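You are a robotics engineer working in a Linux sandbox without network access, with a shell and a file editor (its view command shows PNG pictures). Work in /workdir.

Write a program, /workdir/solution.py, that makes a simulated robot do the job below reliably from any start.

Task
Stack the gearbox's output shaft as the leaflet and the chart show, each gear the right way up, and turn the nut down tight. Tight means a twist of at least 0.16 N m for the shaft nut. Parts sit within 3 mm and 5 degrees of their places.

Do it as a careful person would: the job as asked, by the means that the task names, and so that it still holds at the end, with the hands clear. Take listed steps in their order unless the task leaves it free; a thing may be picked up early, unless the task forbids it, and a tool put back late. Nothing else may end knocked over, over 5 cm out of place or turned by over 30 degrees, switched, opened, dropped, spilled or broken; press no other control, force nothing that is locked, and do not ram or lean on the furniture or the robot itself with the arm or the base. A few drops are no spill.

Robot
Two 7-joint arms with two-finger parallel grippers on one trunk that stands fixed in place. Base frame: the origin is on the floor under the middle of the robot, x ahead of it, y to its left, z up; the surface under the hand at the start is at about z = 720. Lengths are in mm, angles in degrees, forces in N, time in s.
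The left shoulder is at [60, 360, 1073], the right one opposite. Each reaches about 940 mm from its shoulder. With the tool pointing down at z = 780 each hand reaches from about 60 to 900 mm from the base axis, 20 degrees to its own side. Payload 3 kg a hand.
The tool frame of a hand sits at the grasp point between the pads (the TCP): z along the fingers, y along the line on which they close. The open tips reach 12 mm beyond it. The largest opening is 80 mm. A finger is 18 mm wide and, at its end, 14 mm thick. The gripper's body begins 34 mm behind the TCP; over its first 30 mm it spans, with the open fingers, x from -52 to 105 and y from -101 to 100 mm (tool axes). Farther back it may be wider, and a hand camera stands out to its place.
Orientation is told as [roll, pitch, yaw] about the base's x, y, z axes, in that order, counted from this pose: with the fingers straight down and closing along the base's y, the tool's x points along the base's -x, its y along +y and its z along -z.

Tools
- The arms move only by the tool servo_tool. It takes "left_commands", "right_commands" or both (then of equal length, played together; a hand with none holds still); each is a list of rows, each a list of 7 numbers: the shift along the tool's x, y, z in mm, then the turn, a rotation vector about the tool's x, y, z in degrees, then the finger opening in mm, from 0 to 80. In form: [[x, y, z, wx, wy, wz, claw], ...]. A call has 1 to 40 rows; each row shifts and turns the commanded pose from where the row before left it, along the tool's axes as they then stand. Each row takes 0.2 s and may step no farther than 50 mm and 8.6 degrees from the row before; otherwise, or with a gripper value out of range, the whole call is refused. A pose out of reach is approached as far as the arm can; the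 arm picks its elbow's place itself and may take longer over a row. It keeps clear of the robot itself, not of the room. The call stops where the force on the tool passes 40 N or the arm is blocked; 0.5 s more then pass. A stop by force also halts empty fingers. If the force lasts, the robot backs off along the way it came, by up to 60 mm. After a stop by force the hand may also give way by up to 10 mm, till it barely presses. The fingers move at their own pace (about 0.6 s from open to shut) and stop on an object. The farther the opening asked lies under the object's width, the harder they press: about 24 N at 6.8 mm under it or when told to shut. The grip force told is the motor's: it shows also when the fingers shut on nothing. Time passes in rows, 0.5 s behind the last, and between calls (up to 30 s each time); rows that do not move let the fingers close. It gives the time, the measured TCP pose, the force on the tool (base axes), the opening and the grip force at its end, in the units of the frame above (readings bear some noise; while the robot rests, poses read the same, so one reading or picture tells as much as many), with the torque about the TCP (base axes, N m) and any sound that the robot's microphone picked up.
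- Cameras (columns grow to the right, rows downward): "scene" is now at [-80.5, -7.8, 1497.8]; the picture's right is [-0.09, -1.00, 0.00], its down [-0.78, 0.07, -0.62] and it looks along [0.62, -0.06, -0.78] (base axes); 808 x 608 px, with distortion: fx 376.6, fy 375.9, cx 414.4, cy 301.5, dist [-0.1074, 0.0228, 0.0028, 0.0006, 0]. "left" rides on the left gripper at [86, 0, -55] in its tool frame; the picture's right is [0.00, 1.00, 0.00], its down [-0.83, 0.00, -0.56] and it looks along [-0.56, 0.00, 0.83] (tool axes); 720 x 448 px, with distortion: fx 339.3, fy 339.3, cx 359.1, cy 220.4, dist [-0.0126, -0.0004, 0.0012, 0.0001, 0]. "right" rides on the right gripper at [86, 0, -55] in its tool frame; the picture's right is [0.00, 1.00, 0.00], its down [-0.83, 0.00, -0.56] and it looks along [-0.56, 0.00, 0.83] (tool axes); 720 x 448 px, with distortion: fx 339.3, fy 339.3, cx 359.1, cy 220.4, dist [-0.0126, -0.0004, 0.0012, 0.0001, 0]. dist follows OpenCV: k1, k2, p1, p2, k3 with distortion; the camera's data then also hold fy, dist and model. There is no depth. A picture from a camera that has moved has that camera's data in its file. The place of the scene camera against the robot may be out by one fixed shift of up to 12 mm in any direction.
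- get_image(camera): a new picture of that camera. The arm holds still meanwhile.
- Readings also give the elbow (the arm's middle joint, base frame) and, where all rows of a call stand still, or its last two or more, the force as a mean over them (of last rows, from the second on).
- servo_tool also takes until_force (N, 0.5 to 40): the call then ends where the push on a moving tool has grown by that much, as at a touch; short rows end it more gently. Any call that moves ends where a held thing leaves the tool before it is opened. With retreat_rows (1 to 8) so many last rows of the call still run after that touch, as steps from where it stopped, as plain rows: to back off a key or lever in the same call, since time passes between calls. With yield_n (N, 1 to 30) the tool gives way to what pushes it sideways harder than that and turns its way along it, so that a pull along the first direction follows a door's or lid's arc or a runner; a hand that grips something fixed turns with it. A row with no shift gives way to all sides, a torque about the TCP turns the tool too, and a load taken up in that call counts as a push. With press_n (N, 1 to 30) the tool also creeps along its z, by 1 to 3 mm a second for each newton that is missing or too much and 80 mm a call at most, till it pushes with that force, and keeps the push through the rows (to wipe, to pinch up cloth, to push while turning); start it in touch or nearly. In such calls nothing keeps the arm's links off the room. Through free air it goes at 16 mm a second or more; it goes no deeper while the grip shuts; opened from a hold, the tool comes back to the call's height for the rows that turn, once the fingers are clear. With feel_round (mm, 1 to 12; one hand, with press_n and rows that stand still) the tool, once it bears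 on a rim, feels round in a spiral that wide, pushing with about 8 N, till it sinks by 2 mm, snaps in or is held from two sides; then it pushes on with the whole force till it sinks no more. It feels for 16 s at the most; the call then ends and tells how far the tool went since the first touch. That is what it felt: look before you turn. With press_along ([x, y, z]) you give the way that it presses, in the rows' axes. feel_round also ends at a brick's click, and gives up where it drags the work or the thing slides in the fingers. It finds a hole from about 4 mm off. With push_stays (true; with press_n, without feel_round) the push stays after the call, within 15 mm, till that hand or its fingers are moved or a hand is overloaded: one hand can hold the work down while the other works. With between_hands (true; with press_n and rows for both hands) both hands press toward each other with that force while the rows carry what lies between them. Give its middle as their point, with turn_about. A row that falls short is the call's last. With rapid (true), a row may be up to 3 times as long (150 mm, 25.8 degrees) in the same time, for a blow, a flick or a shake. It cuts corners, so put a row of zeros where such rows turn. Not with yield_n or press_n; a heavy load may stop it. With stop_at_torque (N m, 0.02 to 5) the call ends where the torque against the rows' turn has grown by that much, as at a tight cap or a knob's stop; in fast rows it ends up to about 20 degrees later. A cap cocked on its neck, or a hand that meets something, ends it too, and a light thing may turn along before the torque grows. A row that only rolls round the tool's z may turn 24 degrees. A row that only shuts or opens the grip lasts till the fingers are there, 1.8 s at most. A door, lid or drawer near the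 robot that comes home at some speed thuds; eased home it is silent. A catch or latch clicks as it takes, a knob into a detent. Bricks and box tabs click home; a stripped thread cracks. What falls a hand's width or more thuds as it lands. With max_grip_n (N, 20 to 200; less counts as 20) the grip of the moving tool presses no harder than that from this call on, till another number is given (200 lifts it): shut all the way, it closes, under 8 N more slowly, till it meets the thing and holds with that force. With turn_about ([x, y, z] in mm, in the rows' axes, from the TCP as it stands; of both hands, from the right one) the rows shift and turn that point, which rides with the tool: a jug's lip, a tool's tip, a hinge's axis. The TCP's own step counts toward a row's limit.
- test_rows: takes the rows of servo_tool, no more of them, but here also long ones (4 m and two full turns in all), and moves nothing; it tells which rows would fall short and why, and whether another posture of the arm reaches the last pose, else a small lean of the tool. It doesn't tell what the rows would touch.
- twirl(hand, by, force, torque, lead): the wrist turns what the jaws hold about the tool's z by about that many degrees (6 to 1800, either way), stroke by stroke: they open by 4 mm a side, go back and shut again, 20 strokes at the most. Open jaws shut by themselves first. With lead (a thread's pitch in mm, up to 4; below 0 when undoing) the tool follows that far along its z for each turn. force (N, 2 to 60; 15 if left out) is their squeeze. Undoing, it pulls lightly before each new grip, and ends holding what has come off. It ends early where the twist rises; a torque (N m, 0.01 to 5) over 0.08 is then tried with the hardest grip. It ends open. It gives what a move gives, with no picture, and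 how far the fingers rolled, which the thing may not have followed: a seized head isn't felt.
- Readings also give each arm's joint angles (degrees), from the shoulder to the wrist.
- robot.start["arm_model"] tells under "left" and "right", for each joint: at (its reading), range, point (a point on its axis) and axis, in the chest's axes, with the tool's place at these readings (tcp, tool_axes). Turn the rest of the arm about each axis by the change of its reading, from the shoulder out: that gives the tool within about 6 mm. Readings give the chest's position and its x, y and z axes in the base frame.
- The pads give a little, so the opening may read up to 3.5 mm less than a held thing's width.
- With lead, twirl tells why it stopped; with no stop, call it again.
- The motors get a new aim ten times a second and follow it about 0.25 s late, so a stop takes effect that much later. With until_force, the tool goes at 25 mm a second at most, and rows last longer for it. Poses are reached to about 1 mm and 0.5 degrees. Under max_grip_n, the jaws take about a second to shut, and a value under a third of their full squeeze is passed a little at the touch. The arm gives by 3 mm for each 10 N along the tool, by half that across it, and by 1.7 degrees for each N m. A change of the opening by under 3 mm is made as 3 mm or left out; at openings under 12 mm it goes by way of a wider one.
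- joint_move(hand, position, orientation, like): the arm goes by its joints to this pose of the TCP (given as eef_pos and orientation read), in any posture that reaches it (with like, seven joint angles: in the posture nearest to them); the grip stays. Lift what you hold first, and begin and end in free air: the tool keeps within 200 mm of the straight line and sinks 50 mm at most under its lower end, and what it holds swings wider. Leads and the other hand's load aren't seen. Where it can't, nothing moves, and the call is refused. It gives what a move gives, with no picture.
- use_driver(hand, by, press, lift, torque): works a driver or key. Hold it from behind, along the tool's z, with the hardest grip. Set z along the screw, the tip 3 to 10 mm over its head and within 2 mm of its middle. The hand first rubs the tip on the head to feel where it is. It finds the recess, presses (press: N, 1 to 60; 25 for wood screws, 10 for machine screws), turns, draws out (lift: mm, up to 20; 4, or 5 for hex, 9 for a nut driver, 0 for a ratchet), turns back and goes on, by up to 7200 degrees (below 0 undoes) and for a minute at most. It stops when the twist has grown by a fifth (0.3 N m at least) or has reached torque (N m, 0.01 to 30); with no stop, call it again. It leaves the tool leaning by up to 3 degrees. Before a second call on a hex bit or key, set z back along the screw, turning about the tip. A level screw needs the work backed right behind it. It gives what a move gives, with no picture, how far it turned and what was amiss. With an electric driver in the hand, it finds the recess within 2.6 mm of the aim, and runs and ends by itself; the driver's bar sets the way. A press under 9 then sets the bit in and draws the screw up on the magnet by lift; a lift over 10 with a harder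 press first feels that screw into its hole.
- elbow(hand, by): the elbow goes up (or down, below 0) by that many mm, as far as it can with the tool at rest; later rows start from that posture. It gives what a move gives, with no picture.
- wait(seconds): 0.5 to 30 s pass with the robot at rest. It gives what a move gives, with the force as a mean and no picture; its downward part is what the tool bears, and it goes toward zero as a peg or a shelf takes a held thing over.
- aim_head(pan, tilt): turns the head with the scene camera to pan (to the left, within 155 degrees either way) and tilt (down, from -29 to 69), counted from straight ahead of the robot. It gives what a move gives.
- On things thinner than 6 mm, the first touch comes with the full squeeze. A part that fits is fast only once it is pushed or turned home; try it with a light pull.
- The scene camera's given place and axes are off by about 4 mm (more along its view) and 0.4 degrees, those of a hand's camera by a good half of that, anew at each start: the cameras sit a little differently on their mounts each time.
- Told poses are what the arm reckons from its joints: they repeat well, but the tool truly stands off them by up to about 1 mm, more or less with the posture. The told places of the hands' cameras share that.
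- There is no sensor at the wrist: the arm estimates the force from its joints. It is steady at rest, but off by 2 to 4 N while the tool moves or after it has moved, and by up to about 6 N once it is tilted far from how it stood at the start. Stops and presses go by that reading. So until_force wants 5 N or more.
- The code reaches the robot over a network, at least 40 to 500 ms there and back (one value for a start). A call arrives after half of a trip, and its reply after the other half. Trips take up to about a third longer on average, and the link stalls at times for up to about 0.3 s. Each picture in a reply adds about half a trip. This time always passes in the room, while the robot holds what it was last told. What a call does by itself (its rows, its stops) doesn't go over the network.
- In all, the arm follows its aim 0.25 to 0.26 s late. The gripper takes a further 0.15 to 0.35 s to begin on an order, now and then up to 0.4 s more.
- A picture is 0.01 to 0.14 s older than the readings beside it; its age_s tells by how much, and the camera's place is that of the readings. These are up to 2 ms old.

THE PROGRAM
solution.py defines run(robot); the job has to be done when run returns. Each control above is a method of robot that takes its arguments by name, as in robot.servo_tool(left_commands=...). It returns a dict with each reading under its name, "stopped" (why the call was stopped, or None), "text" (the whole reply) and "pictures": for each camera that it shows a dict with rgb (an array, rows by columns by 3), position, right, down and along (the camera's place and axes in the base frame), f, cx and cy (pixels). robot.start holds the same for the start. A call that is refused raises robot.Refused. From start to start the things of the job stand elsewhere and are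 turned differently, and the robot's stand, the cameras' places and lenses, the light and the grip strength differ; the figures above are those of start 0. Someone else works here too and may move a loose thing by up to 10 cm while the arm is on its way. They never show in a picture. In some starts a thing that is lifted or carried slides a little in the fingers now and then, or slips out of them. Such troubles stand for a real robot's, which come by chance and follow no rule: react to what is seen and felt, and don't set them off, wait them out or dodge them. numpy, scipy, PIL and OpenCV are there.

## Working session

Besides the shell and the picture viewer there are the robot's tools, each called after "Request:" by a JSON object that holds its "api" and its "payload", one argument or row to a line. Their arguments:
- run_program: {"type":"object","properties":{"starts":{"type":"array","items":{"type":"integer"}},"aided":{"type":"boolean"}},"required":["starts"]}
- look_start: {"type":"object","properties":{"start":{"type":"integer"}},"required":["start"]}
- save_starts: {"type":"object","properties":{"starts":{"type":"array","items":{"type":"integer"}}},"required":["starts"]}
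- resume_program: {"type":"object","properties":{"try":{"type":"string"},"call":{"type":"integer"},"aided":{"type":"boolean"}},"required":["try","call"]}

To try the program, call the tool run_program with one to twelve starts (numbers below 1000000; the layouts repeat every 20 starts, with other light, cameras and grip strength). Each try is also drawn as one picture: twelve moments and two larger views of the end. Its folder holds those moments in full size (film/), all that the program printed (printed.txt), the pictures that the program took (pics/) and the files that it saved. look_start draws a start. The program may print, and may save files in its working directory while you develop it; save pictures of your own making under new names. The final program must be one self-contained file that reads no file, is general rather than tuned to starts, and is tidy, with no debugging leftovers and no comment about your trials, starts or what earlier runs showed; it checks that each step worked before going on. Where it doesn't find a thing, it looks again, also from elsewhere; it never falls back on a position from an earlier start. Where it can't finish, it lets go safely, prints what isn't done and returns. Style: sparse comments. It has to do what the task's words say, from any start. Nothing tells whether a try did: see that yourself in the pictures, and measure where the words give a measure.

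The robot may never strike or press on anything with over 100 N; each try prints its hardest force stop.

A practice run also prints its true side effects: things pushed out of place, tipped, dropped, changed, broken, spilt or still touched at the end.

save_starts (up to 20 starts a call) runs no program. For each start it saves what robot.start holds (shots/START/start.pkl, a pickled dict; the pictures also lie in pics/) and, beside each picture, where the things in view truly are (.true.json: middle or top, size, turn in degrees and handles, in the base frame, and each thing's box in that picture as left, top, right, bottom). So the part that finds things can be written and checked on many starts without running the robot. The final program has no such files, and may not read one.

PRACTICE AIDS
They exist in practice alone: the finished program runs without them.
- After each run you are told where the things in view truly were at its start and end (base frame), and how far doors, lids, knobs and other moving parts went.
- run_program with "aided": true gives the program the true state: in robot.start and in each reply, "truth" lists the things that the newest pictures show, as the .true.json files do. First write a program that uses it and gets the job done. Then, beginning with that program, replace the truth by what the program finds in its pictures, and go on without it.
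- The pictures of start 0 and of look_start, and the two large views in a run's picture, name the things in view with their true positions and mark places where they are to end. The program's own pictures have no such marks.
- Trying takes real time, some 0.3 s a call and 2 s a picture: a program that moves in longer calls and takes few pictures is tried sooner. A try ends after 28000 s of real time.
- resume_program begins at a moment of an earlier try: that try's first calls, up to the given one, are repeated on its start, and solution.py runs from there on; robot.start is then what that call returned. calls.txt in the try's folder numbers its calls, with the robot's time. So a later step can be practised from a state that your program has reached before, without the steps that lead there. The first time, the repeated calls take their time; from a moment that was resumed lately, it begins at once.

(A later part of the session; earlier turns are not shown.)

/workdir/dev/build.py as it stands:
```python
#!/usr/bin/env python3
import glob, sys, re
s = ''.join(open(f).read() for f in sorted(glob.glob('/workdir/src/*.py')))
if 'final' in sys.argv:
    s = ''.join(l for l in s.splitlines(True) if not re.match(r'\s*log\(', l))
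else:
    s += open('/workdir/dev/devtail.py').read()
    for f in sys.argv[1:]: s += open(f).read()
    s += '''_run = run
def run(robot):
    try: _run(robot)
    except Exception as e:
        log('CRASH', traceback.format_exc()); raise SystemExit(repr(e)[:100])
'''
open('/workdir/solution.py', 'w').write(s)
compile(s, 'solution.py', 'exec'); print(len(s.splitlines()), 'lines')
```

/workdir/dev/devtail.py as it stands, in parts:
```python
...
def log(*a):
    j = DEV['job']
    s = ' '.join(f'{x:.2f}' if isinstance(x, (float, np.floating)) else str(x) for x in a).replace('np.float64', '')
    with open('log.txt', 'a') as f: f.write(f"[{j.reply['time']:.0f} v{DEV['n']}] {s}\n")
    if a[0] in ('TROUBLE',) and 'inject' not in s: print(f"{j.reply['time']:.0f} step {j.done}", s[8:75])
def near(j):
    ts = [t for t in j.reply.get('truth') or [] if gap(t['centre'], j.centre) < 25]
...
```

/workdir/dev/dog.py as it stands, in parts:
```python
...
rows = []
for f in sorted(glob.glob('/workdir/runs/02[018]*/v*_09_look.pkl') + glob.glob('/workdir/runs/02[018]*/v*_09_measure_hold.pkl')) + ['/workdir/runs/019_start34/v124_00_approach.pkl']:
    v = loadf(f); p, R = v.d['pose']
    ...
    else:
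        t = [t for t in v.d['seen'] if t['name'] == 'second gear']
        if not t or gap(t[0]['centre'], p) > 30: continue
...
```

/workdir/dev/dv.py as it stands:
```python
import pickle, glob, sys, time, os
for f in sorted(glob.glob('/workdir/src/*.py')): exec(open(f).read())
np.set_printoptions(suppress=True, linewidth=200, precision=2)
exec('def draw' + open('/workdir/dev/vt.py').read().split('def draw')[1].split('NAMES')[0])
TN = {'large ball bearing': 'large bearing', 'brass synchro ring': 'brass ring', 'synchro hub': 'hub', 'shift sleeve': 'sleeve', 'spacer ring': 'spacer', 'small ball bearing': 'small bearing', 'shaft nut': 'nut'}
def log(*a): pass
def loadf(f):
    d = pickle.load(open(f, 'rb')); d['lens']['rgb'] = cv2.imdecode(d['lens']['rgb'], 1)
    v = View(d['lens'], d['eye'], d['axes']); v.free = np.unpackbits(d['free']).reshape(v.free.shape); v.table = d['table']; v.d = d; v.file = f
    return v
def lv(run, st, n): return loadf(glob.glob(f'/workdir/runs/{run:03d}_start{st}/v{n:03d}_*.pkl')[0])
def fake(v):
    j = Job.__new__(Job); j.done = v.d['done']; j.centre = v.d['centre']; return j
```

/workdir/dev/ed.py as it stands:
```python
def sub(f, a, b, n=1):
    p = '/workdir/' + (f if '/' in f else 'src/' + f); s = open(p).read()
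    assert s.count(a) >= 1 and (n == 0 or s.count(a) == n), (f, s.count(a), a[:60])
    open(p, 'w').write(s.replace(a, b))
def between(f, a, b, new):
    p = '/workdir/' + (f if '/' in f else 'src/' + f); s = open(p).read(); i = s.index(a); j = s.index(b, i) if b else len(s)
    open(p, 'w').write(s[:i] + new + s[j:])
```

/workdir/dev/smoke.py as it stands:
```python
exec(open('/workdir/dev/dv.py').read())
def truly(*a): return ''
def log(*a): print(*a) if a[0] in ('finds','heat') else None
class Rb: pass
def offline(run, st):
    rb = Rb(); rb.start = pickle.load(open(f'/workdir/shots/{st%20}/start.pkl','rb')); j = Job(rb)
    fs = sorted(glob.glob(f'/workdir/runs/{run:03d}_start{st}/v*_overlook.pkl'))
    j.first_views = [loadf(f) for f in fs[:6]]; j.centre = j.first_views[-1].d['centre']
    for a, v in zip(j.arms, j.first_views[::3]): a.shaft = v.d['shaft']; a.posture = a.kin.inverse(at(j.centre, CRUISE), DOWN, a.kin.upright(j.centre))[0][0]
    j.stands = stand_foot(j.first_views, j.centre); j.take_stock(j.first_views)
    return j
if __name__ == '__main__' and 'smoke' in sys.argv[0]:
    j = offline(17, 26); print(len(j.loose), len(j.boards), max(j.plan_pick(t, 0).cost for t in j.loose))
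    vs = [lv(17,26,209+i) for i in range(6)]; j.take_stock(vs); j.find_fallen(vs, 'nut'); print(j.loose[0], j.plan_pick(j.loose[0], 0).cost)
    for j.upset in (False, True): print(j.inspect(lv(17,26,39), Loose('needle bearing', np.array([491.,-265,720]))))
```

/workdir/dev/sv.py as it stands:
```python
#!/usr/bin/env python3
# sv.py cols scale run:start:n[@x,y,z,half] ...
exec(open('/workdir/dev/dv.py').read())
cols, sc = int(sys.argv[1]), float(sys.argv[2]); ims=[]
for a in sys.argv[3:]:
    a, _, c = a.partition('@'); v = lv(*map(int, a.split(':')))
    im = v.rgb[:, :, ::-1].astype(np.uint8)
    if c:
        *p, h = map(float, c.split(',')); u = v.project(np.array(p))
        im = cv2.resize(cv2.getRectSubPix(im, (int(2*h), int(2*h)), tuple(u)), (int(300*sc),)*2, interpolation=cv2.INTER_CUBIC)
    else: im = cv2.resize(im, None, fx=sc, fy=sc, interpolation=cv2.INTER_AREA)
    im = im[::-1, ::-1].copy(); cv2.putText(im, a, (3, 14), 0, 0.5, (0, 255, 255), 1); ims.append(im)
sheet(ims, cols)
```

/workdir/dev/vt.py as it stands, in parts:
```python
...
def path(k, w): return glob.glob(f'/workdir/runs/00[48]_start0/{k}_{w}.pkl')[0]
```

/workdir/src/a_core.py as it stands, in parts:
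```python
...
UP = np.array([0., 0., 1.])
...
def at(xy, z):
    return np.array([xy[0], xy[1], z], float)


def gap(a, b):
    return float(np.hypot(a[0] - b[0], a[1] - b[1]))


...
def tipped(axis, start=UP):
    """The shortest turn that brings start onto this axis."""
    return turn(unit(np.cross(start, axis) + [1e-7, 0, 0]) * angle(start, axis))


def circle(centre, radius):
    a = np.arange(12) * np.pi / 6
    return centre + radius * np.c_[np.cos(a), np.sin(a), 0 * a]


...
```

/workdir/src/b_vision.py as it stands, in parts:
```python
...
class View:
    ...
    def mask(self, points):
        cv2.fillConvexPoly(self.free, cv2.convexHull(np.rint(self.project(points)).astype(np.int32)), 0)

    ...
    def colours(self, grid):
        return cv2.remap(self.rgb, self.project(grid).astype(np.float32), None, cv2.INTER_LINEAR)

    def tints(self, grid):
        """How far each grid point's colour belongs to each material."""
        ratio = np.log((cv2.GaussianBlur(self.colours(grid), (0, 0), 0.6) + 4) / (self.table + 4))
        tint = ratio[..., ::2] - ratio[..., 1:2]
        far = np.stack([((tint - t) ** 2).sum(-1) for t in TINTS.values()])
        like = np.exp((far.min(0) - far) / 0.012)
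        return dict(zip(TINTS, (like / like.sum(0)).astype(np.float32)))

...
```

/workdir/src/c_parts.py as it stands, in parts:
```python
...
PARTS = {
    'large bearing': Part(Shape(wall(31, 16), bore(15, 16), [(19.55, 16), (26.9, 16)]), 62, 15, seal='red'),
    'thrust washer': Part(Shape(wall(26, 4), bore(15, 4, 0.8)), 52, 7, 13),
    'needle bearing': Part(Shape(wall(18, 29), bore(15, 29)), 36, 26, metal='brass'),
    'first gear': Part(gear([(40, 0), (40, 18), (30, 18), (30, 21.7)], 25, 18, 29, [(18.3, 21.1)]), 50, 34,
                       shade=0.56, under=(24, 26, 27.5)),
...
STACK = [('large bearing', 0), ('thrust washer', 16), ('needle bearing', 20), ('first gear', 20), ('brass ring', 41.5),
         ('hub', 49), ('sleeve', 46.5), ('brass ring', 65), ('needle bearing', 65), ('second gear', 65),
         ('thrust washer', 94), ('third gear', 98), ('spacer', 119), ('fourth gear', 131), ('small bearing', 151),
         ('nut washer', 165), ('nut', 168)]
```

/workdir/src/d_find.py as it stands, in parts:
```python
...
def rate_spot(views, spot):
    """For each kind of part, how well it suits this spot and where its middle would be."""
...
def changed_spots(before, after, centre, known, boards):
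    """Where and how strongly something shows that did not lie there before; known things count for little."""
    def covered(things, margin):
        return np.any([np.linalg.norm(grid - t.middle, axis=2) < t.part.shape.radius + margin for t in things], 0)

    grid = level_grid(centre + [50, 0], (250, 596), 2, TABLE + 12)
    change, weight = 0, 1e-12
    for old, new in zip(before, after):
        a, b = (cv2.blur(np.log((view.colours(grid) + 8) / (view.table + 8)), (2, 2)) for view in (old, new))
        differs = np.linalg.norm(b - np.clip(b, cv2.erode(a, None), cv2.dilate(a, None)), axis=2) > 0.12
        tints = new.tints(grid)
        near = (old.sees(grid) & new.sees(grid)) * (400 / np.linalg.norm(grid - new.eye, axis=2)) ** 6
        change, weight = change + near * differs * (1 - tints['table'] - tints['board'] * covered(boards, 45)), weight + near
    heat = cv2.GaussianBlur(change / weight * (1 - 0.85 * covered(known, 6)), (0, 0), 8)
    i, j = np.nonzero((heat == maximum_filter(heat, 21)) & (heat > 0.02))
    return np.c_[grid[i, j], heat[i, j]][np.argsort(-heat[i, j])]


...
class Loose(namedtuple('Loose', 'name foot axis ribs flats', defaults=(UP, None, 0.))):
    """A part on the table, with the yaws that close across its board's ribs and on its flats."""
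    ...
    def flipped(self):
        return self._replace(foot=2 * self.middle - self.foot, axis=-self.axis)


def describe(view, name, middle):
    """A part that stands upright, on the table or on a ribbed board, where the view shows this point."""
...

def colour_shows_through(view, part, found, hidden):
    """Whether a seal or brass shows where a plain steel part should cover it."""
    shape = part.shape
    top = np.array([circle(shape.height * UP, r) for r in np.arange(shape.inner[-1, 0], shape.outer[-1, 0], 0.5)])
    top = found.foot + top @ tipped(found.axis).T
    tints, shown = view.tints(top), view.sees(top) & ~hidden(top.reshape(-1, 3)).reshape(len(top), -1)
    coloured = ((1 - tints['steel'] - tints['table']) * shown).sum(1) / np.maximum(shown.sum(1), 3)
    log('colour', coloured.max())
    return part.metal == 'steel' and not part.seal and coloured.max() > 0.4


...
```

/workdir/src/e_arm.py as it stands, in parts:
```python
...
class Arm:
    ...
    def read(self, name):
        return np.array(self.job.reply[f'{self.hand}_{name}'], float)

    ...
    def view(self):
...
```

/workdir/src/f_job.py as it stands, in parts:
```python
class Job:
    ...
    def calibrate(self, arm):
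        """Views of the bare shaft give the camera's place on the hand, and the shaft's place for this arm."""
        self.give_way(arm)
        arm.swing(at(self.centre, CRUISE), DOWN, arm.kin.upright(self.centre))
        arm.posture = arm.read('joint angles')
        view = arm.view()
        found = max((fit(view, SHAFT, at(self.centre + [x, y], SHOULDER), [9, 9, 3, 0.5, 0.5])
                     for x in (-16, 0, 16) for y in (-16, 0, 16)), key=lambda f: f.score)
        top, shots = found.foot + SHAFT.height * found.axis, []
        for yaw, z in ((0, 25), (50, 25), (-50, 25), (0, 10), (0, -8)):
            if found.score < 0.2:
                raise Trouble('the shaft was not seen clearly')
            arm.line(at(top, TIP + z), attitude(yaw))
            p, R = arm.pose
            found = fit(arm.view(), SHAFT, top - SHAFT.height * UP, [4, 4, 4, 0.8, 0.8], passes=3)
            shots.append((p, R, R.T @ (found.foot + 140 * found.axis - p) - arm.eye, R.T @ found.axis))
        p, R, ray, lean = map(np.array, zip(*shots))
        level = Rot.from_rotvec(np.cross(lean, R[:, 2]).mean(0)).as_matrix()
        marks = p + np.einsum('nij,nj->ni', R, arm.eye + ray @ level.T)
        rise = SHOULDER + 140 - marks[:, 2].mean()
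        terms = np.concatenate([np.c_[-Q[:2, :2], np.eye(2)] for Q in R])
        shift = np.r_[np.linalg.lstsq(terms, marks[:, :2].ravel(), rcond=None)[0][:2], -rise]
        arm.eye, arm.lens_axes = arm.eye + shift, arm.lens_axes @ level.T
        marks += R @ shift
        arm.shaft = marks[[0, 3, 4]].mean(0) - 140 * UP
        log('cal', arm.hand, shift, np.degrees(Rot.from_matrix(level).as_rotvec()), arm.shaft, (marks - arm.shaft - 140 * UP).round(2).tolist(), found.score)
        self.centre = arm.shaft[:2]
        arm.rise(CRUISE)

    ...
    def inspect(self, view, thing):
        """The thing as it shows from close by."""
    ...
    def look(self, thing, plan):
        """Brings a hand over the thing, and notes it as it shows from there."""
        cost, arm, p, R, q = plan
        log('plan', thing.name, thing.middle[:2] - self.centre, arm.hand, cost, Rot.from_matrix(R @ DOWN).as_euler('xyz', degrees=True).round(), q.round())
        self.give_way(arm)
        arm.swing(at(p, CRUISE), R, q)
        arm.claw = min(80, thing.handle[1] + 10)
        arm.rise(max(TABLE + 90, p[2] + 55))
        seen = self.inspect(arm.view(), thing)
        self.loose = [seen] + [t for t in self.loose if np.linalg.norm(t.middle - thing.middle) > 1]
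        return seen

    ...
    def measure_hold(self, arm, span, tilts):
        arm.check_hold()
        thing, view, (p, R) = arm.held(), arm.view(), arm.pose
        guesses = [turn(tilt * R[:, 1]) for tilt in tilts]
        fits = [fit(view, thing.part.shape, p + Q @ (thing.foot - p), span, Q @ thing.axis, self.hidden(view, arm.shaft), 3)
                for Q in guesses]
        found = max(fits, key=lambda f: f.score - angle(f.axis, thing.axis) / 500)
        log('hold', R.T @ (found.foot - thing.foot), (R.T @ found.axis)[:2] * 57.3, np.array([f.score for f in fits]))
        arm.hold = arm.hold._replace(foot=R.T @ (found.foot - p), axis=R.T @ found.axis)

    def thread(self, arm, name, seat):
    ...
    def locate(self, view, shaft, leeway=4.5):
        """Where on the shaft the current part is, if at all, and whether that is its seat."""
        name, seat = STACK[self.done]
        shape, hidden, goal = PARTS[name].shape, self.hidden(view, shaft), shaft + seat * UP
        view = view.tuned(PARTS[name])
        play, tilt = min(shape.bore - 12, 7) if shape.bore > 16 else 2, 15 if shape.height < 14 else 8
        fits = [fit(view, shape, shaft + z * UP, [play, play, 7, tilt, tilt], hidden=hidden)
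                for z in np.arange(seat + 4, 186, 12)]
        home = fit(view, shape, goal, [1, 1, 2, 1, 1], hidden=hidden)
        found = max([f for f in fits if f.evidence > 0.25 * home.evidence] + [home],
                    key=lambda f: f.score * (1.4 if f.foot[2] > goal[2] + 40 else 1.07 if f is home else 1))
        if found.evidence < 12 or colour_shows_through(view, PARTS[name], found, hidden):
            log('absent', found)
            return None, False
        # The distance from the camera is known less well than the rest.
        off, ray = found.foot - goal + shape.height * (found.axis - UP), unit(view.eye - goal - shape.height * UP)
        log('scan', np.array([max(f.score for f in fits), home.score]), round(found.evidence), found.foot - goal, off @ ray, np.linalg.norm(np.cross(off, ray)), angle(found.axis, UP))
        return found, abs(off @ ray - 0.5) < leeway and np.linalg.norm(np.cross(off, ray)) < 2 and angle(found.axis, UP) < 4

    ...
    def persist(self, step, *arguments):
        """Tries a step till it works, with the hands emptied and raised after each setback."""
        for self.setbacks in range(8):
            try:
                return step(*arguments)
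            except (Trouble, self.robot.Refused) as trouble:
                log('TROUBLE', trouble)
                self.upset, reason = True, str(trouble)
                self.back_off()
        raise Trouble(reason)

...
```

View /workdir/v/a.png

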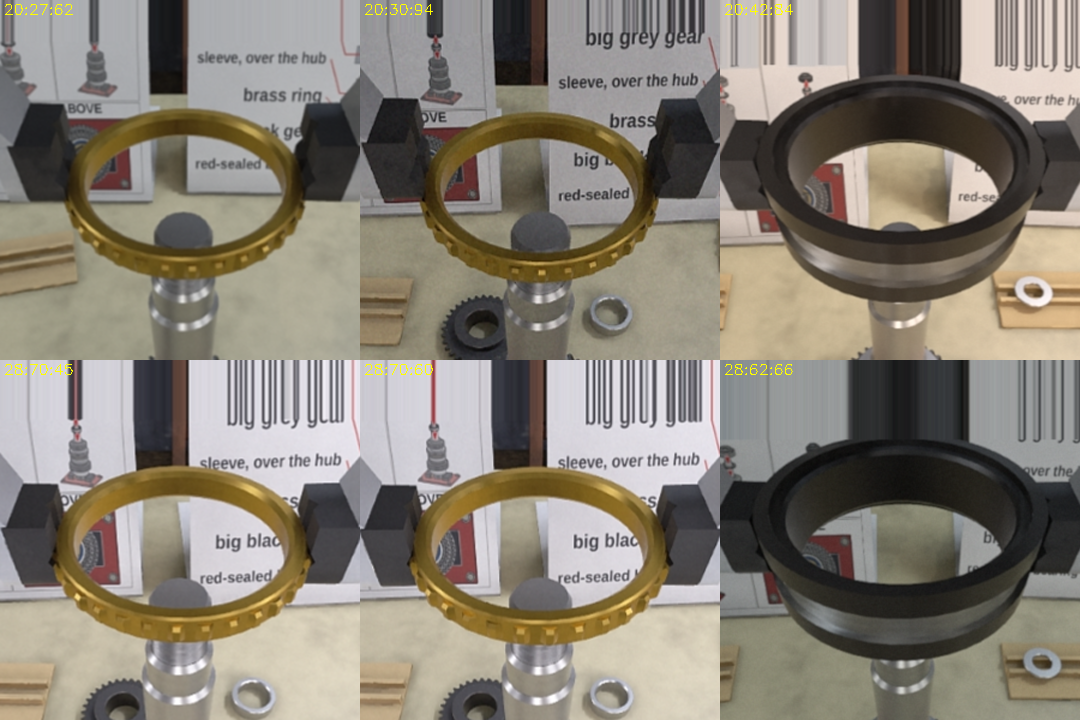

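```bash
cd /workdir && cat > dev/ins.py <<'E'
exec(open('/workdir/dev/dv.py').read())
rows = []
for f in sorted(glob.glob('/workdir/runs/02[018]*/v*_16_look.pkl') + glob.glob('/workdir/runs/02[018]*/v*_16_measure_hold.pkl') + glob.glob('/workdir/runs/01[789]*/v*_00_approach.pkl')):
    v = loadf(f); p, R = v.d['pose']; tilt = -1
    if v.d['hold']:
        foot, axis = p + R @ v.d['hold'][1], R @ v.d['hold'][2]
    else:
        t = [t for t in v.d.get('seen') or [] if t['name'] == 'shaft nut']
        if t and gap(t[0]['centre'], p) < 30: c, tilt = np.array(t[0]['centre']), t[0]['tilt']
        elif '_16_' in f: c = at(p, 726.5)
        else: continue
        if 10 < tilt < 170: continue
        c = rate_spot([v], c[:2])['nut'][1]
        foot, axis = describe(v, 'nut', c).foot, UP
    ring = foot + circle(13 * UP, 11.5) @ tipped(axis).T
    c = v.colours(ring[None])[0]; ratio = np.log((c + 4) / (v.table + 4))
    rows.append((np.median(c.sum(1)) / v.table.sum(), np.median(ratio[:, 2] - ratio[:, 0]), f[14:37], tilt))
rows.sort(key=lambda r: r[1])
for r in rows[:12] + rows[-2:]: print('%.2f %.2f %s %d' % r)
print(len(rows), sorted(round(float(r[0]), 2) for r in rows[8:])[-4:])
E
OMP_NUM_THREADS=1 python3 dev/ins.py
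```

```text
0.99 -0.25 028_start79/v147_16_loo -1
1.00 -0.25 028_start79/v146_16_loo -1
1.07 -0.14 020_start42/v191_16_loo -1
0.32 -0.08 021_start71/v083_16_mea -1
0.21 0.01 021_start72/v084_16_mea -1
1.10 0.03 020_start42/v214_16_loo -1
0.85 0.03 020_start42/v213_16_loo -1
0.22 0.03 028_start70/v104_16_mea -1
0.18 0.04 028_start67/v106_16_mea -1
1.24 0.06 020_start42/v205_16_loo -1
0.18 0.06 020_start42/v217_16_mea -1
0.16 0.07 021_start64/v086_16_mea -1
0.50 0.17 021_start61/v092_16_loo -1
0.17 0.18 028_start77/v120_16_mea -1
52 [0.55, 0.56, 0.58, 1.24]
```

```bash
cd /workdir && W=170 dev/lg 028 79 | awk -F'[][ ]' '$2>925 && $2<1060' | grep -v colour;  OMP_NUM_THREADS=1 python3 dev/sv.py 3 0.55 28:79:146 28:79:147 28:79:149 28:79:150 28:79:151 28:79:155
```

```text
[928 v138] pose 62.62 [438.53 -423.2 726.5] [0. 0. 1.] False []
[928 v138] look [(nut, (6.5)), (large bearing, (0.0))] [-0.74 -2.49 0.]
[931 v139] still nut 0.49
[934 v139] grip 26.3 38.0 [-0.4 0.2 0.7] [-0.41 0.22 16.7] [-7. 24. -0. 154. 7. 1. -16.]
[937 v139] stop stopped in row 4 (right hand): the held thing left the tool; the commanded [-105.83 -423.74 207.3] [-0.1 0.8 -1.]
[937 v139] TROUBLE stopped in row 4 (right hand): the held thing left the tool; the commanded pose is now the measured one
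[963 v145] stock 0 1 [1.6]
[963 v145] finds 35 0.72 6.94 [496. 2. 740.] 75
[963 v145] finds 48 0.22 9.68 [416. -414. 737.] 160
[963 v145] finds 0 0.07 0.01 [593. 46. 742.] 62
[963 v145] finds 0 0.05 -0.00 [469. -273. 742.] 102
[963 v145] finds 0 0.05 -0.00 [627. -467. 739.] 62
[963 v145] plan nut [-128.29 -413.75] right 1.76 [-3. 20. -91.] [-22. 21. 11. 151. 46. 21. 34.]
[978 v146] pose 74.27 [416.82 -415.87 727.01] [-0.01 -0.03 -1.] True []
[981 v146] plan nut [-127.61 -415.91] right 1.26 [-1. -2. -90.] [-4. 23. -5. 158. -7. -0. 89.]
[985 v147] pose 73.07 [417.28 -414.6 727.12] [-0. -0.04 -1.] True []
[988 v148] still nut 0.43
[988 v148] refit [417.2 -416.32 726.87] [0. -0.02 -1.]
[991 v148] grip 29.4 38.5 [-0.6 1. 0.9] [0.77 0.29 5.02] [-8. 23. -3. 158. -11. -1. 91.]
[994 v148] meet right 1.26 [37. -10. -12. 143. 107. 70. 88.]
[998 v148] meet left 1.11 [25. -18. -28. 150. 83. 85. 2.]
[1003 v149] passed [1.65 0.3 -0.06] [-0. 1. 0.03]
[1008 v149] grip 28.6 37.9 [1. 1.8 0.1] [-0.52 -0.38 17.5] [35. -12. -12. 144. 103. 70. 0.]
[1020 v150] hold [2.57 0.38 -1.11] [-1.51 -0.09] [0.46 0.45 0.45 0.24 0.3]
[1028 v150] stop stopped in row 7 (left hand): the force on the tool changed by as much as w [1.27 0.66 223.2] [-1.8 -1.6 1.8]
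[1028 v150] lowered True [0.04 0.03 178.66] [-1.8 -1.6 1.8]
```

View /workdir/v/a.png

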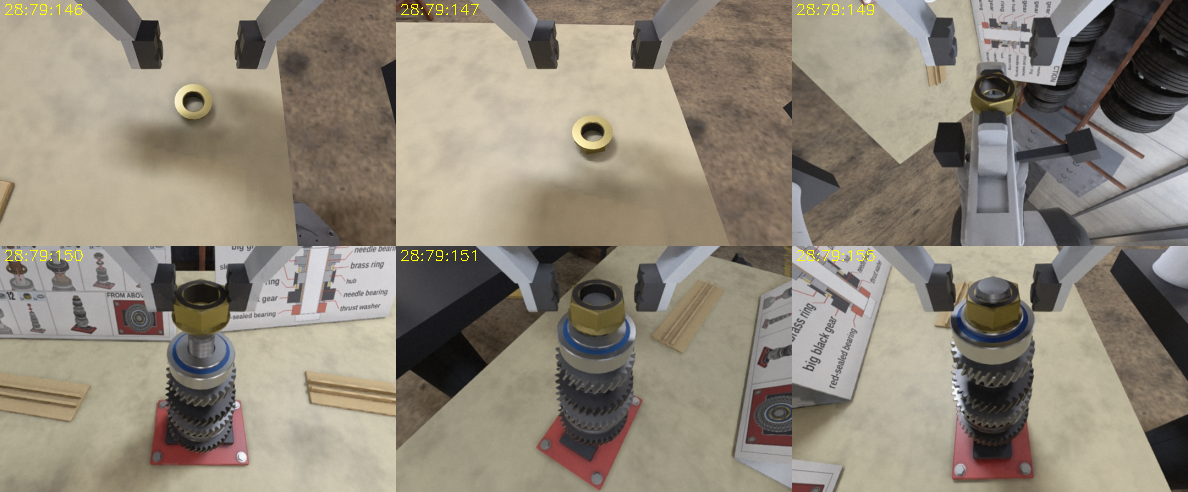

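```bash
cd /workdir && python3 - <<'E'
import sys; sys.path.insert(0,'dev')
from ed import *
sub('d_find.py', '''def colour_shows_through(''', '''def true_face(view, thing):
    """The second gear's sides differ only by a ring of 32 small teeth, which belongs underneath."""
    if thing.name != 'second gear' or abs(thing.axis[2]) < 0.7:
        return thing
    top = thing if thing.axis[2] > 0 else thing.flipped()
    R = tipped(top.axis)
    x, y, _ = R.T @ (view.eye - top.foot)
    a = np.arctan2(y, x) + np.radians(np.arange(-60, 60))
    arcs = np.array([np.c_[r * np.cos(a), r * np.sin(a), 0 * a] + 20 * UP for r in np.arange(28, 31.1, 0.5)])
    grey = np.log(view.colours(top.foot + arcs @ R.T).sum(2) + 10)
    ripple = abs((grey - gaussian_filter1d(grey, 8)) @ np.exp(32j * a)).max() / 60
    log('ripple', ripple)
    return top.flipped() if ripple > 0.08 else top


def colour_shows_through(''')
sub('f_job.py', '''        seen = self.inspect(arm.view(), thing)
''', '''        view = arm.view()
        seen = true_face(view, self.inspect(view, thing))
''')
sub('f_job.py', '''        arm.hold = arm.hold._replace(foot=R.T @ (found.foot - p), axis=R.T @ found.axis)
''', '''        thing = true_face(view, Loose(thing.name, found.foot, found.axis))
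        arm.hold = arm.hold._replace(foot=R.T @ (thing.foot - p), axis=R.T @ thing.axis)
''')
sub('f_job.py', '''        return found, abs(off @ ray - 0.5)''', '''        if shape.height > 25:  # A long bore is either home or held up far above.
            return found, np.linalg.norm(off) < 7
        return found, abs(off @ ray - 0.5)''')
E
cat > dev/dog2.py <<'E'
exec(open('/workdir/dev/dv.py').read())
R_ = []
def log(*a):
    if a[0] == 'ripple': R_.append((round(float(a[1]), 3), f[14:39]))
for f in sorted(glob.glob('/workdir/runs/02[018]*/v*_09_look.pkl') + glob.glob('/workdir/runs/02[018]*/v*_09_measure_hold.pkl')) + ['/workdir/runs/019_start34/v124_00_approach.pkl']:
    v = loadf(f); p, R = v.d['pose']
    if v.d['hold']: th = Loose('second gear', p + R @ v.d['hold'][1], R @ v.d['hold'][2])
    else: th = describe(v, 'second gear', rate_spot([v], p[:2])['second gear'][1])
    true_face(v, th)
print(sorted(R_)[::-1][:12], len(R_))
first = [lv(28, 79, n) for n in (7, 8, 9, 16, 17, 18)]; now = [lv(28, 79, n) for n in range(140, 146)]
c = now[0].d['centre']
for v in now:
    for name, seat in STACK[:16]:
        v.mask(np.concatenate([circle(v.d['shaft'] + (seat + z) * UP, r + 2) for r, z in PARTS[name].shape.outer]))
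print(changed_spots(first, now, c, [], [])[:3])
E
OMP_NUM_THREADS=1 python3 dev/dog2.py; OMP_NUM_THREADS=1 python3 dev/sv.py 4 0.9 28:79:7@520,0,740,110 28:79:140@520,0,740,110 28:79:16@520,0,740,110 28:79:143@520,0,740,110
```

```text
[(0.505, '028_start75/v074_09_look.'), (0.456, '020_start42/v119_09_look.'), (0.267, '028_start75/v076_09_measu'), (0.264, '028_start75/v077_09_measu'), (0.259, '019_start34/v124_00_appro'), (0.196, '020_start42/v121_09_measu'), (0.174, '020_start42/v120_09_measu'), (0.023, '020_start30/v141_09_measu'), (0.022, '028_start79/v102_09_measu'), (0.014, '028_start77/v090_09_measu'), (0.013, '020_start55/v130_09_measu'), (0.012, '020_start30/v140_09_look.')] 77
[[514.43  28.04 732.     0.72]
 [612.43 428.04 732.     0.4 ]
 [588.43 342.04 732.     0.3 ]]
```

View /workdir/v/a.png

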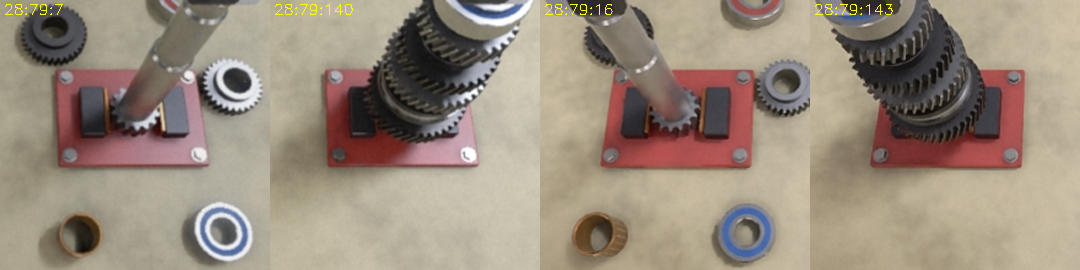

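```bash
cd /workdir && python3 - <<'E'
import sys; sys.path.insert(0,'dev')
from ed import *
sub('d_find.py', '''        change, weight = change + near * differs * (1 - tints['table'] - tints['board'] * covered(boards, 45)), weight + near
''', '''        ground = tints['table'] + tints['board'] * covered(boards, 45) + tints['red'] * on_plate
        change, weight = change + near * differs * (1 - ground), weight + near
''')
sub('d_find.py', '''    change, weight = 0, 1e-12
''', '''    on_plate = (abs(grid[..., :2] - centre) < [55, 75]).all(2)
    change, weight = 0, 1e-12
''')
sub('f_job.py', '''                log('TROUBLE', trouble)
                self.upset, reason = True, str(trouble)
''', '''                log('TROUBLE', trouble)
                self.upset, reason = True, str(trouble).split(';')[0]
                print(f'Setback after {self.done} parts: {reason}.')
''')
sub('dev/devtail.py', '''    if a[0] in ('TROUBLE',) and 'inject' not in s: print(f"{j.reply['time']:.0f} step {j.done}", s[8:75])
''', '''    if a[0] in ('SEAT', 'SIDE') and a[2] and 'gear' in a[1] and any('gea' in t[0] and t[3] > 5 for t in a[3]): print('WRONG', s)
''')
E
OMP_NUM_THREADS=1 python3 dev/dog2.py | tail -3; python3 dev/build.py; OMP_NUM_THREADS=1 timeout 500 python3 dev/smoke.py 2>&1 | tail -1
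```

```text
[[550.43  30.04 732.     0.46]
 [612.43 428.04 732.     0.4 ]
 [548.43 -23.96 732.     0.32]]
1518 lines
Loose(name='needle bearing', foot=array([ 491.68, -264.85,  720.  ]), axis=array([0., 0., 1.]), ribs=None, flats=0.0)
```

```bash
cd /workdir && python3 - <<'E'
import sys; sys.path.insert(0,'dev')
from ed import *
sub('d_find.py', '''(heat == maximum_filter(heat, 21)) & (heat > 0.02))''', '''(heat == maximum_filter(heat, 21)) & (heat > 0.02) & (np.linalg.norm(off, axis=2) > 36))''')
sub('d_find.py', '''    on_plate = (abs(grid[..., :2] - centre) < [55, 75]).all(2)
''', '''    off = grid[..., :2] - centre
    on_plate = (abs(off) < [55, 75]).all(2)
''')
E
OMP_NUM_THREADS=1 python3 dev/dog2.py | tail -3; python3 dev/build.py
```

```text
[[ 612.43  428.04  732.      0.4 ]
 [ 588.43  342.04  732.      0.3 ]
 [ 594.43 -305.96  732.      0.28]]
1519 lines
```

Request:
{"api": "run_program", "payload": {
  "starts": [75,100,107,113,116,118,119,122],
  "aided": true
}}

```text
start 75: the program ran to its end; ended at 1058 s after 609 calls; force stops 0; side effects: none; picture: runs/029_start75/film.png
truly, at the start (base frame, mm): large ball bearing middle [493.0, 419.0, 728.0], turned 141.0 degrees; thrust washer middle [592.0, -314.0, 735.0], turned -96.0 degrees; needle bearing middle [309.0, -108.0, 734.0], turned -39.0 degrees; first gear middle [494.0, -345.0, 734.0], turned -88.0 degrees; brass synchro ring middle [644.0, 112.0, 737.0], turned -89.0 degrees; synchro hub middle [361.0, 25.0, 728.0], turned 130.0 degrees; shift sleeve middle [518.0, -450.0, 730.0], turned -9.0 degrees; brass synchro ring middle [642.0, 207.0, 737.0], turned -89.0 degrees; needle bearing middle [359.0, 239.0, 734.0], turned 10.0 degrees; second gear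 middle [440.0, 243.0, 734.0], turned 91.0 degrees; thrust washer middle [641.0, 297.0, 735.0], turned -89.0 degrees; third gear middle [475.0, 103.0, 731.0], turned 60.0 degrees; spacer ring middle [392.0, -84.0, 726.0], turned -146.0 degrees; fourth gear middle [462.0, -238.0, 730.0], turned -142.0 degrees; small ball bearing middle [337.0, -475.0, 727.0], turned 45.0 degrees; nut washer middle [600.0, -229.0, 734.0], turned -96.0 degrees
truly, at the end (base frame, mm): large ball bearing middle [495.0, -50.0, 756.0], turned 142.0 degrees; first gear middle [495.0, -50.0, 782.0], turned -86.0 degrees; shift sleeve middle [495.0, -50.0, 804.0], turned -8.0 degrees; second gear middle [495.0, -50.0, 827.0], turned 90.0 degrees; third gear middle [495.0, -50.0, 856.0], turned -59.0 degrees; fourth gear middle [495.0, -50.0, 889.0], turned -143.0 degrees; small ball bearing middle [495.0, -50.0, 906.0], turned 44.0 degrees; nut washer middle [495.0, -50.0, 914.0], turned 176.0 degrees; shaft nut middle [495.0, -50.0, 922.0], turned -93.0 degrees; ribbed board middle [595.0, -274.0, 726.0], turned -96.0 degrees
Setback after 11 parts: stopped in row 5 (left hand): the held thing left the tool.
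Setback after 12 parts: stopped in row 4 (right hand): the held thing left the tool.
Setback after 16 parts: the shaft is in the way of the right arm.
While backing off: it found no way there; nothing moved.
While backing off: it found no way there; nothing moved.
While backing off: it found no way there; nothing moved.
Setback after 16 parts: it found no way there.
While backing off: the shaft is in the way of the right arm.
While backing off: the shaft is in the way of the right arm.
While backing off: the shaft is in the way of the right arm.
Setback after 16 parts: it found no way there.
While backing off: it found no way there; nothing moved.
While backing off: it found no way there; nothing moved.
While backing off: it found no way there; nothing moved.
Setback after 16 parts: it found no way there.

start 100: the program ran to its end; ended at 1226 s after 581 calls; force stops 0; side effects: none; picture: runs/029_start100/film.png
truly, at the start (base frame, mm): large ball bearing middle [391.0, 72.0, 728.0], turned -147.0 degrees; thrust washer middle [691.0, -267.0, 735.0], turned -72.0 degrees; needle bearing middle [446.0, -93.0, 734.0], turned 102.0 degrees; first gear middle [536.0, -305.0, 734.0], turned -171.0 degrees; brass synchro ring middle [697.0, 224.0, 737.0], turned -80.0 degrees; synchro hub middle [605.0, 115.0, 728.0], turned 155.0 degrees; shift sleeve middle [542.0, -439.0, 730.0], turned 165.0 degrees; brass synchro ring middle [681.0, 317.0, 737.0], turned -80.0 degrees; needle bearing middle [572.0, -88.0, 734.0], turned -71.0 degrees; second gear middle [507.0, 319.0, 734.0], turned -106.0 degrees; thrust washer middle [666.0, 406.0, 735.0], turned -80.0 degrees; third gear middle [496.0, 150.0, 731.0], turned -14.0 degrees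; spacer ring middle [702.0, -361.0, 726.0], turned 92.0 degrees; fourth gear middle [645.0, -78.0, 730.0], turned -106.0 degrees; small ball bearing middle [373.0, -357.0, 727.0], turned 100.0 degrees; nut washer middle [664.0, -186.0, 734.0], turned -72.0 degrees
truly, at the end (base frame, mm): large ball bearing middle [545.0, 0.0, 756.0], turned -147.0 degrees; first gear middle [546.0, 0.0, 782.0], turned -173.0 degrees; shift sleeve middle [545.0, 0.0, 804.0], turned 168.0 degrees; second gear middle [545.0, 0.0, 827.0], turned -105.0 degrees; thrust washer middle [545.0, 0.0, 844.0], turned 9.0 degrees; third gear middle [545.0, 0.0, 856.0], turned 1.0 degrees; spacer ring middle [545.0, 0.0, 873.0], turned 137.0 degrees; fourth gear middle [545.0, 0.0, 889.0], turned -106.0 degrees; small ball bearing middle [545.0, 0.0, 906.0], turned 100.0 degrees; nut washer middle [545.0, 0.0, 914.0], turned 0.0 degrees; shaft nut middle [545.0, 0.0, 924.0], turned -30.0 degrees
Setback after 2 parts: the needle bearing is out of reach.
Setback after 8 parts: the needle bearing is not where it was.

start 107: the program ran to its end; ended at 1023 s after 534 calls; force stops 0; side effects: none; picture: runs/029_start107/film.png
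truly, at the start (base frame, mm): large ball bearing middle [702.0, 523.0, 728.0], turned 168.0 degrees; thrust washer middle [759.0, -258.0, 735.0], turned -89.0 degrees; needle bearing middle [513.0, -168.0, 734.0], turned 63.0 degrees; first gear middle [622.0, -273.0, 734.0], turned -112.0 degrees; brass synchro ring middle [819.0, 189.0, 737.0], turned -78.0 degrees; synchro hub middle [678.0, 305.0, 728.0], turned 50.0 degrees; shift sleeve middle [558.0, -490.0, 730.0], turned 1.0 degrees; brass synchro ring middle [799.0, 282.0, 737.0], turned -78.0 degrees; needle bearing middle [604.0, 407.0, 734.0], turned -74.0 degrees; second gear middle [554.0, 296.0, 734.0], turned 37.0 degrees; thrust washer middle [780.0, 370.0, 735.0], turned -78.0 degrees; third gear middle [551.0, 145.0, 731.0], turned 162.0 degrees; spacer ring middle [665.0, -168.0, 726.0], turned 118.0 degrees; fourth gear middle [651.0, -90.0, 730.0], turned -21.0 degrees; small ball bearing middle [816.0, -408.0, 727.0], turned -44.0 degrees; nut washer middle [758.0, -173.0, 734.0], turned -89.0 degrees
truly, at the end (base frame, mm): large ball bearing middle [645.0, 50.0, 756.0], turned 168.0 degrees; first gear middle [645.0, 50.0, 782.0], turned -113.0 degrees; shift sleeve middle [645.0, 50.0, 804.0], turned 2.0 degrees; second gear middle [645.0, 50.0, 827.0], turned 45.0 degrees; third gear middle [645.0, 50.0, 856.0], turned -131.0 degrees; fourth gear middle [645.0, 50.0, 889.0], turned 24.0 degrees; small ball bearing middle [645.0, 50.0, 906.0], turned -45.0 degrees; nut washer middle [645.0, 50.0, 914.0], turned -179.0 degrees; shaft nut middle [645.0, 50.0, 924.0], turned 150.0 degrees
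Setback after 11 parts: stopped in row 4 (left hand): the held thing left the tool.
Setback after 16 parts: stopped in row 3 (right hand): the held thing left the tool.

start 113: the program ran to its end; ended at 992 s after 529 calls; force stops 0; side effects: none; picture: runs/029_start113/film.png
truly, at the start (base frame, mm): large ball bearing middle [687.0, 77.0, 728.0], turned 5.0 degrees; thrust washer middle [666.0, -96.0, 735.0], turned -88.0 degrees; needle bearing middle [759.0, 236.0, 734.0], turned 2.0 degrees; first gear middle [562.0, -186.0, 734.0], turned 6.0 degrees; brass synchro ring middle [658.0, 322.0, 737.0], turned -124.0 degrees; synchro hub middle [451.0, 267.0, 728.0], turned 2.0 degrees; shift sleeve middle [429.0, 26.0, 730.0], turned 70.0 degrees; brass synchro ring middle [710.0, 401.0, 737.0], turned -124.0 degrees; needle bearing middle [567.0, 421.0, 734.0], turned -170.0 degrees; second gear middle [474.0, 360.0, 734.0], turned 174.0 degrees; thrust washer middle [760.0, 476.0, 735.0], turned -124.0 degrees; third gear middle [532.0, 258.0, 731.0], turned 4.0 degrees; spacer ring middle [454.0, 126.0, 726.0], turned -128.0 degrees; fourth gear middle [530.0, -36.0, 730.0], turned -63.0 degrees; small ball bearing middle [441.0, -161.0, 727.0], turned 146.0 degrees; nut washer middle [663.0, -11.0, 734.0], turned -88.0 degrees
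truly, at the end (base frame, mm): large ball bearing middle [595.0, 100.0, 756.0], turned 4.0 degrees; first gear middle [595.0, 100.0, 782.0], turned 12.0 degrees; shift sleeve middle [596.0, 100.0, 804.0], turned 21.0 degrees; second gear middle [595.0, 100.0, 827.0], turned 173.0 degrees; thrust washer middle [595.0, 100.0, 844.0], turned -150.0 degrees; third gear middle [595.0, 100.0, 856.0], turned 5.0 degrees; spacer ring middle [595.0, 100.0, 873.0], turned -129.0 degrees; fourth gear middle [595.0, 100.0, 888.0], turned -80.0 degrees; small ball bearing middle [595.0, 100.0, 905.0], turned 145.0 degrees; nut washer middle [596.0, 100.0, 914.0], turned 156.0 degrees; shaft nut middle [595.0, 100.0, 922.0], turned 6.0 degrees
Setback after 6 parts: the sleeve has been moved.
Setback after 6 parts: the sleeve is not where it was.

start 116: the program ran to its end; ended at 994 s after 546 calls; force stops 0; side effects: none; picture: runs/029_start116/film.png
truly, at the start (base frame, mm): large ball bearing middle [414.0, 175.0, 728.0], turned 163.0 degrees; thrust washer middle [628.0, -238.0, 735.0], turned -123.0 degrees; needle bearing middle [394.0, -66.0, 734.0], turned 69.0 degrees; first gear middle [447.0, -203.0, 734.0], turned 159.0 degrees; brass synchro ring middle [651.0, 221.0, 737.0], turned -90.0 degrees; synchro hub middle [669.0, 92.0, 728.0], turned 159.0 degrees; shift sleeve middle [655.0, -375.0, 730.0], turned -93.0 degrees; brass synchro ring middle [651.0, 316.0, 737.0], turned -90.0 degrees; needle bearing middle [487.0, 410.0, 734.0], turned -131.0 degrees; second gear middle [400.0, 483.0, 734.0], turned -18.0 degrees; thrust washer middle [651.0, 406.0, 735.0], turned -90.0 degrees; third gear middle [524.0, 271.0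, 731.0], turned 37.0 degrees; spacer ring middle [483.0, -5.0, 726.0], turned 178.0 degrees; fourth gear middle [617.0, 1.0, 730.0], turned 59.0 degrees; small ball bearing middle [404.0, 32.0, 727.0], turned 23.0 degrees; nut washer middle [674.0, -166.0, 734.0], turned -123.0 degrees
truly, at the end (base frame, mm): large ball bearing middle [545.0, 100.0, 756.0], turned -91.0 degrees; first gear middle [545.0, 99.0, 782.0], turned 160.0 degrees; shift sleeve middle [545.0, 100.0, 804.0], turned -90.0 degrees; second gear middle [545.0, 100.0, 827.0], turned -20.0 degrees; third gear middle [545.0, 100.0, 856.0], turned 37.0 degrees; fourth gear middle [545.0, 99.0, 889.0], turned -77.0 degrees; small ball bearing middle [545.0, 100.0, 906.0], turned 23.0 degrees; nut washer middle [545.0, 100.0, 914.0], turned 177.0 degrees; shaft nut middle [545.0, 100.0, 922.0], turned -166.0 degrees
Setback after 0 parts: the large bearing has been moved.

start 118: the program ran to its end; ended at 922 s after 520 calls; force stops 0; side effects: none; picture: runs/029_start118/film.png
truly, at the start (base frame, mm): large ball bearing middle [562.0, 42.0, 728.0], turned 148.0 degrees; thrust washer middle [681.0, -328.0, 735.0], turned -113.0 degrees; needle bearing middle [479.0, -23.0, 734.0], turned -151.0 degrees; first gear middle [543.0, -279.0, 734.0], turned -77.0 degrees; brass synchro ring middle [662.0, 243.0, 737.0], turned -91.0 degrees; synchro hub middle [754.0, 94.0, 728.0], turned -61.0 degrees; shift sleeve middle [554.0, -459.0, 730.0], turned -11.0 degrees; brass synchro ring middle [663.0, 338.0, 737.0], turned -91.0 degrees; needle bearing middle [807.0, 361.0, 734.0], turned 142.0 degrees; second gear middle [553.0, 334.0, 734.0], turned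 -19.0 degrees; thrust washer middle [664.0, 428.0, 735.0], turned -91.0 degrees; third gear middle [645.0, 145.0, 731.0], turned -101.0 degrees; spacer ring middle [533.0, -125.0, 726.0], turned -45.0 degrees; fourth gear middle [560.0, -49.0, 730.0], turned 174.0 degrees; small ball bearing middle [651.0, -145.0, 727.0], turned 8.0 degrees; nut washer middle [714.0, -250.0, 734.0], turned -113.0 degrees
truly, at the end (base frame, mm): large ball bearing middle [645.0, 0.0, 756.0], turned 148.0 degrees; first gear middle [646.0, 0.0, 782.0], turned -76.0 degrees; brass synchro ring middle [646.0, -1.0, 793.0], turned -3.0 degrees; shift sleeve middle [645.0, 0.0, 804.0], turned -11.0 degrees; brass synchro ring middle [645.0, 0.0, 817.0], turned 179.0 degrees; second gear middle [645.0, 0.0, 827.0], turned -19.0 degrees; third gear middle [645.0, 0.0, 856.0], turned -146.0 degrees; fourth gear middle [645.0, 0.0, 889.0], turned -140.0 degrees; small ball bearing middle [645.0, 0.0, 906.0], turned 52.0 degrees; shaft nut middle [645.0, 0.0, 924.0], turned -150.0 degrees
Setback after 13 parts: stopped in row 1 (right hand): the held thing left the tool.

start 119: the program ran to its end; ended at 965 s after 541 calls; force stops 0; side effects: none; picture: runs/029_start119/film.png
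truly, at the start (base frame, mm): large ball bearing middle [679.0, -70.0, 728.0], turned -35.0 degrees; thrust washer middle [604.0, -313.0, 735.0], turned -100.0 degrees; needle bearing middle [431.0, 56.0, 734.0], turned 51.0 degrees; first gear middle [443.0, -253.0, 734.0], turned -82.0 degrees; brass synchro ring middle [596.0, 238.0, 737.0], turned -98.0 degrees; synchro hub middle [451.0, 441.0, 728.0], turned -64.0 degrees; shift sleeve middle [590.0, -433.0, 730.0], turned -137.0 degrees; brass synchro ring middle [610.0, 332.0, 737.0], turned -98.0 degrees; needle bearing middle [490.0, 362.0, 734.0], turned 173.0 degrees; second gear middle [421.0, 254.0, 734.0], turned -101.0 degrees; thrust washer middle [622.0, 421.0, 735.0], turned -98.0 degrees; third gear middle [635.0, 71.0, 731.0], turned 112.0 degrees; spacer ring middle [376.0, -409.0, 726.0], turned 118.0 degrees; fourth gear middle [576.0, -102.0, 730.0], turned -31.0 degrees; small ball bearing middle [435.0, -69.0, 727.0], turned 101.0 degrees; nut washer middle [619.0, -230.0, 734.0], turned -100.0 degrees
truly, at the end (base frame, mm): large ball bearing middle [545.0, 0.0, 756.0], turned -32.0 degrees; first gear middle [545.0, -1.0, 782.0], turned -79.0 degrees; shift sleeve middle [545.0, 0.0, 804.0], turned -179.0 degrees; second gear middle [545.0, 0.0, 827.0], turned -102.0 degrees; thrust washer middle [545.0, 0.0, 844.0], turned 176.0 degrees; third gear middle [545.0, 0.0, 856.0], turned 112.0 degrees; fourth gear middle [545.0, 0.0, 889.0], turned -137.0 degrees; small ball bearing middle [545.0, 0.0, 906.0], turned 84.0 degrees; nut washer middle [545.0, 0.0, 914.0], turned 177.0 degrees; shaft nut middle [545.0, 0.0, 922.0], turned 77.0 degrees; ribbed board middle [609.0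, 330.0, 726.0], turned -98.0 degrees
Setback after 1 parts: the thrust washer does not go home.
Setback after 2 parts: the needle bearing has been moved.

start 122: the program ran to its end; ended at 860 s after 501 calls; force stops 0; side effects: none; picture: runs/029_start122/film.png
truly, at the start (base frame, mm): large ball bearing middle [464.0, 348.0, 728.0], turned -120.0 degrees; thrust washer middle [716.0, -168.0, 735.0], turned -91.0 degrees; needle bearing middle [683.0, 112.0, 734.0], turned -43.0 degrees; first gear middle [564.0, -311.0, 734.0], turned 161.0 degrees; brass synchro ring middle [711.0, 254.0, 737.0], turned -83.0 degrees; synchro hub middle [456.0, -48.0, 728.0], turned -21.0 degrees; shift sleeve middle [689.0, -395.0, 730.0], turned 90.0 degrees; brass synchro ring middle [699.0, 348.0, 737.0], turned -83.0 degrees; needle bearing middle [486.0, 259.0, 734.0], turned 18.0 degrees; second gear middle [581.0, 242.0, 734.0], turned -1.0 degrees; thrust washer middle [688.0, 437.0, 735.0], turned -83.0 degrees; third gear middle [465.0, 106.0, 731.0], turned -153.0 degrees; spacer ring middle [464.0, -193.0, 726.0], turned -96.0 degrees; fourth gear middle [580.0, -113.0, 730.0], turned -135.0 degrees; small ball bearing middle [436.0, -285.0, 727.0], turned -63.0 degrees; nut washer middle [718.0, -83.0, 734.0], turned -91.0 degrees
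truly, at the end (base frame, mm): large ball bearing middle [595.0, 50.0, 756.0], turned -119.0 degrees; first gear middle [596.0, 50.0, 782.0], turned 162.0 degrees; shift sleeve middle [595.0, 50.0, 804.0], turned 91.0 degrees; second gear middle [595.0, 49.0, 827.0], turned -2.0 degrees; thrust washer middle [595.0, 49.0, 844.0], turned -39.0 degrees; third gear middle [595.0, 50.0, 856.0], turned -153.0 degrees; fourth gear middle [595.0, 50.0, 889.0], turned -136.0 degrees; small ball bearing middle [595.0, 50.0, 906.0], turned -64.0 degrees; nut washer middle [595.0, 49.0, 914.0], turned 178.0 degrees; shaft nut middle [595.0, 50.0, 922.0], turned -106.0 degrees
```

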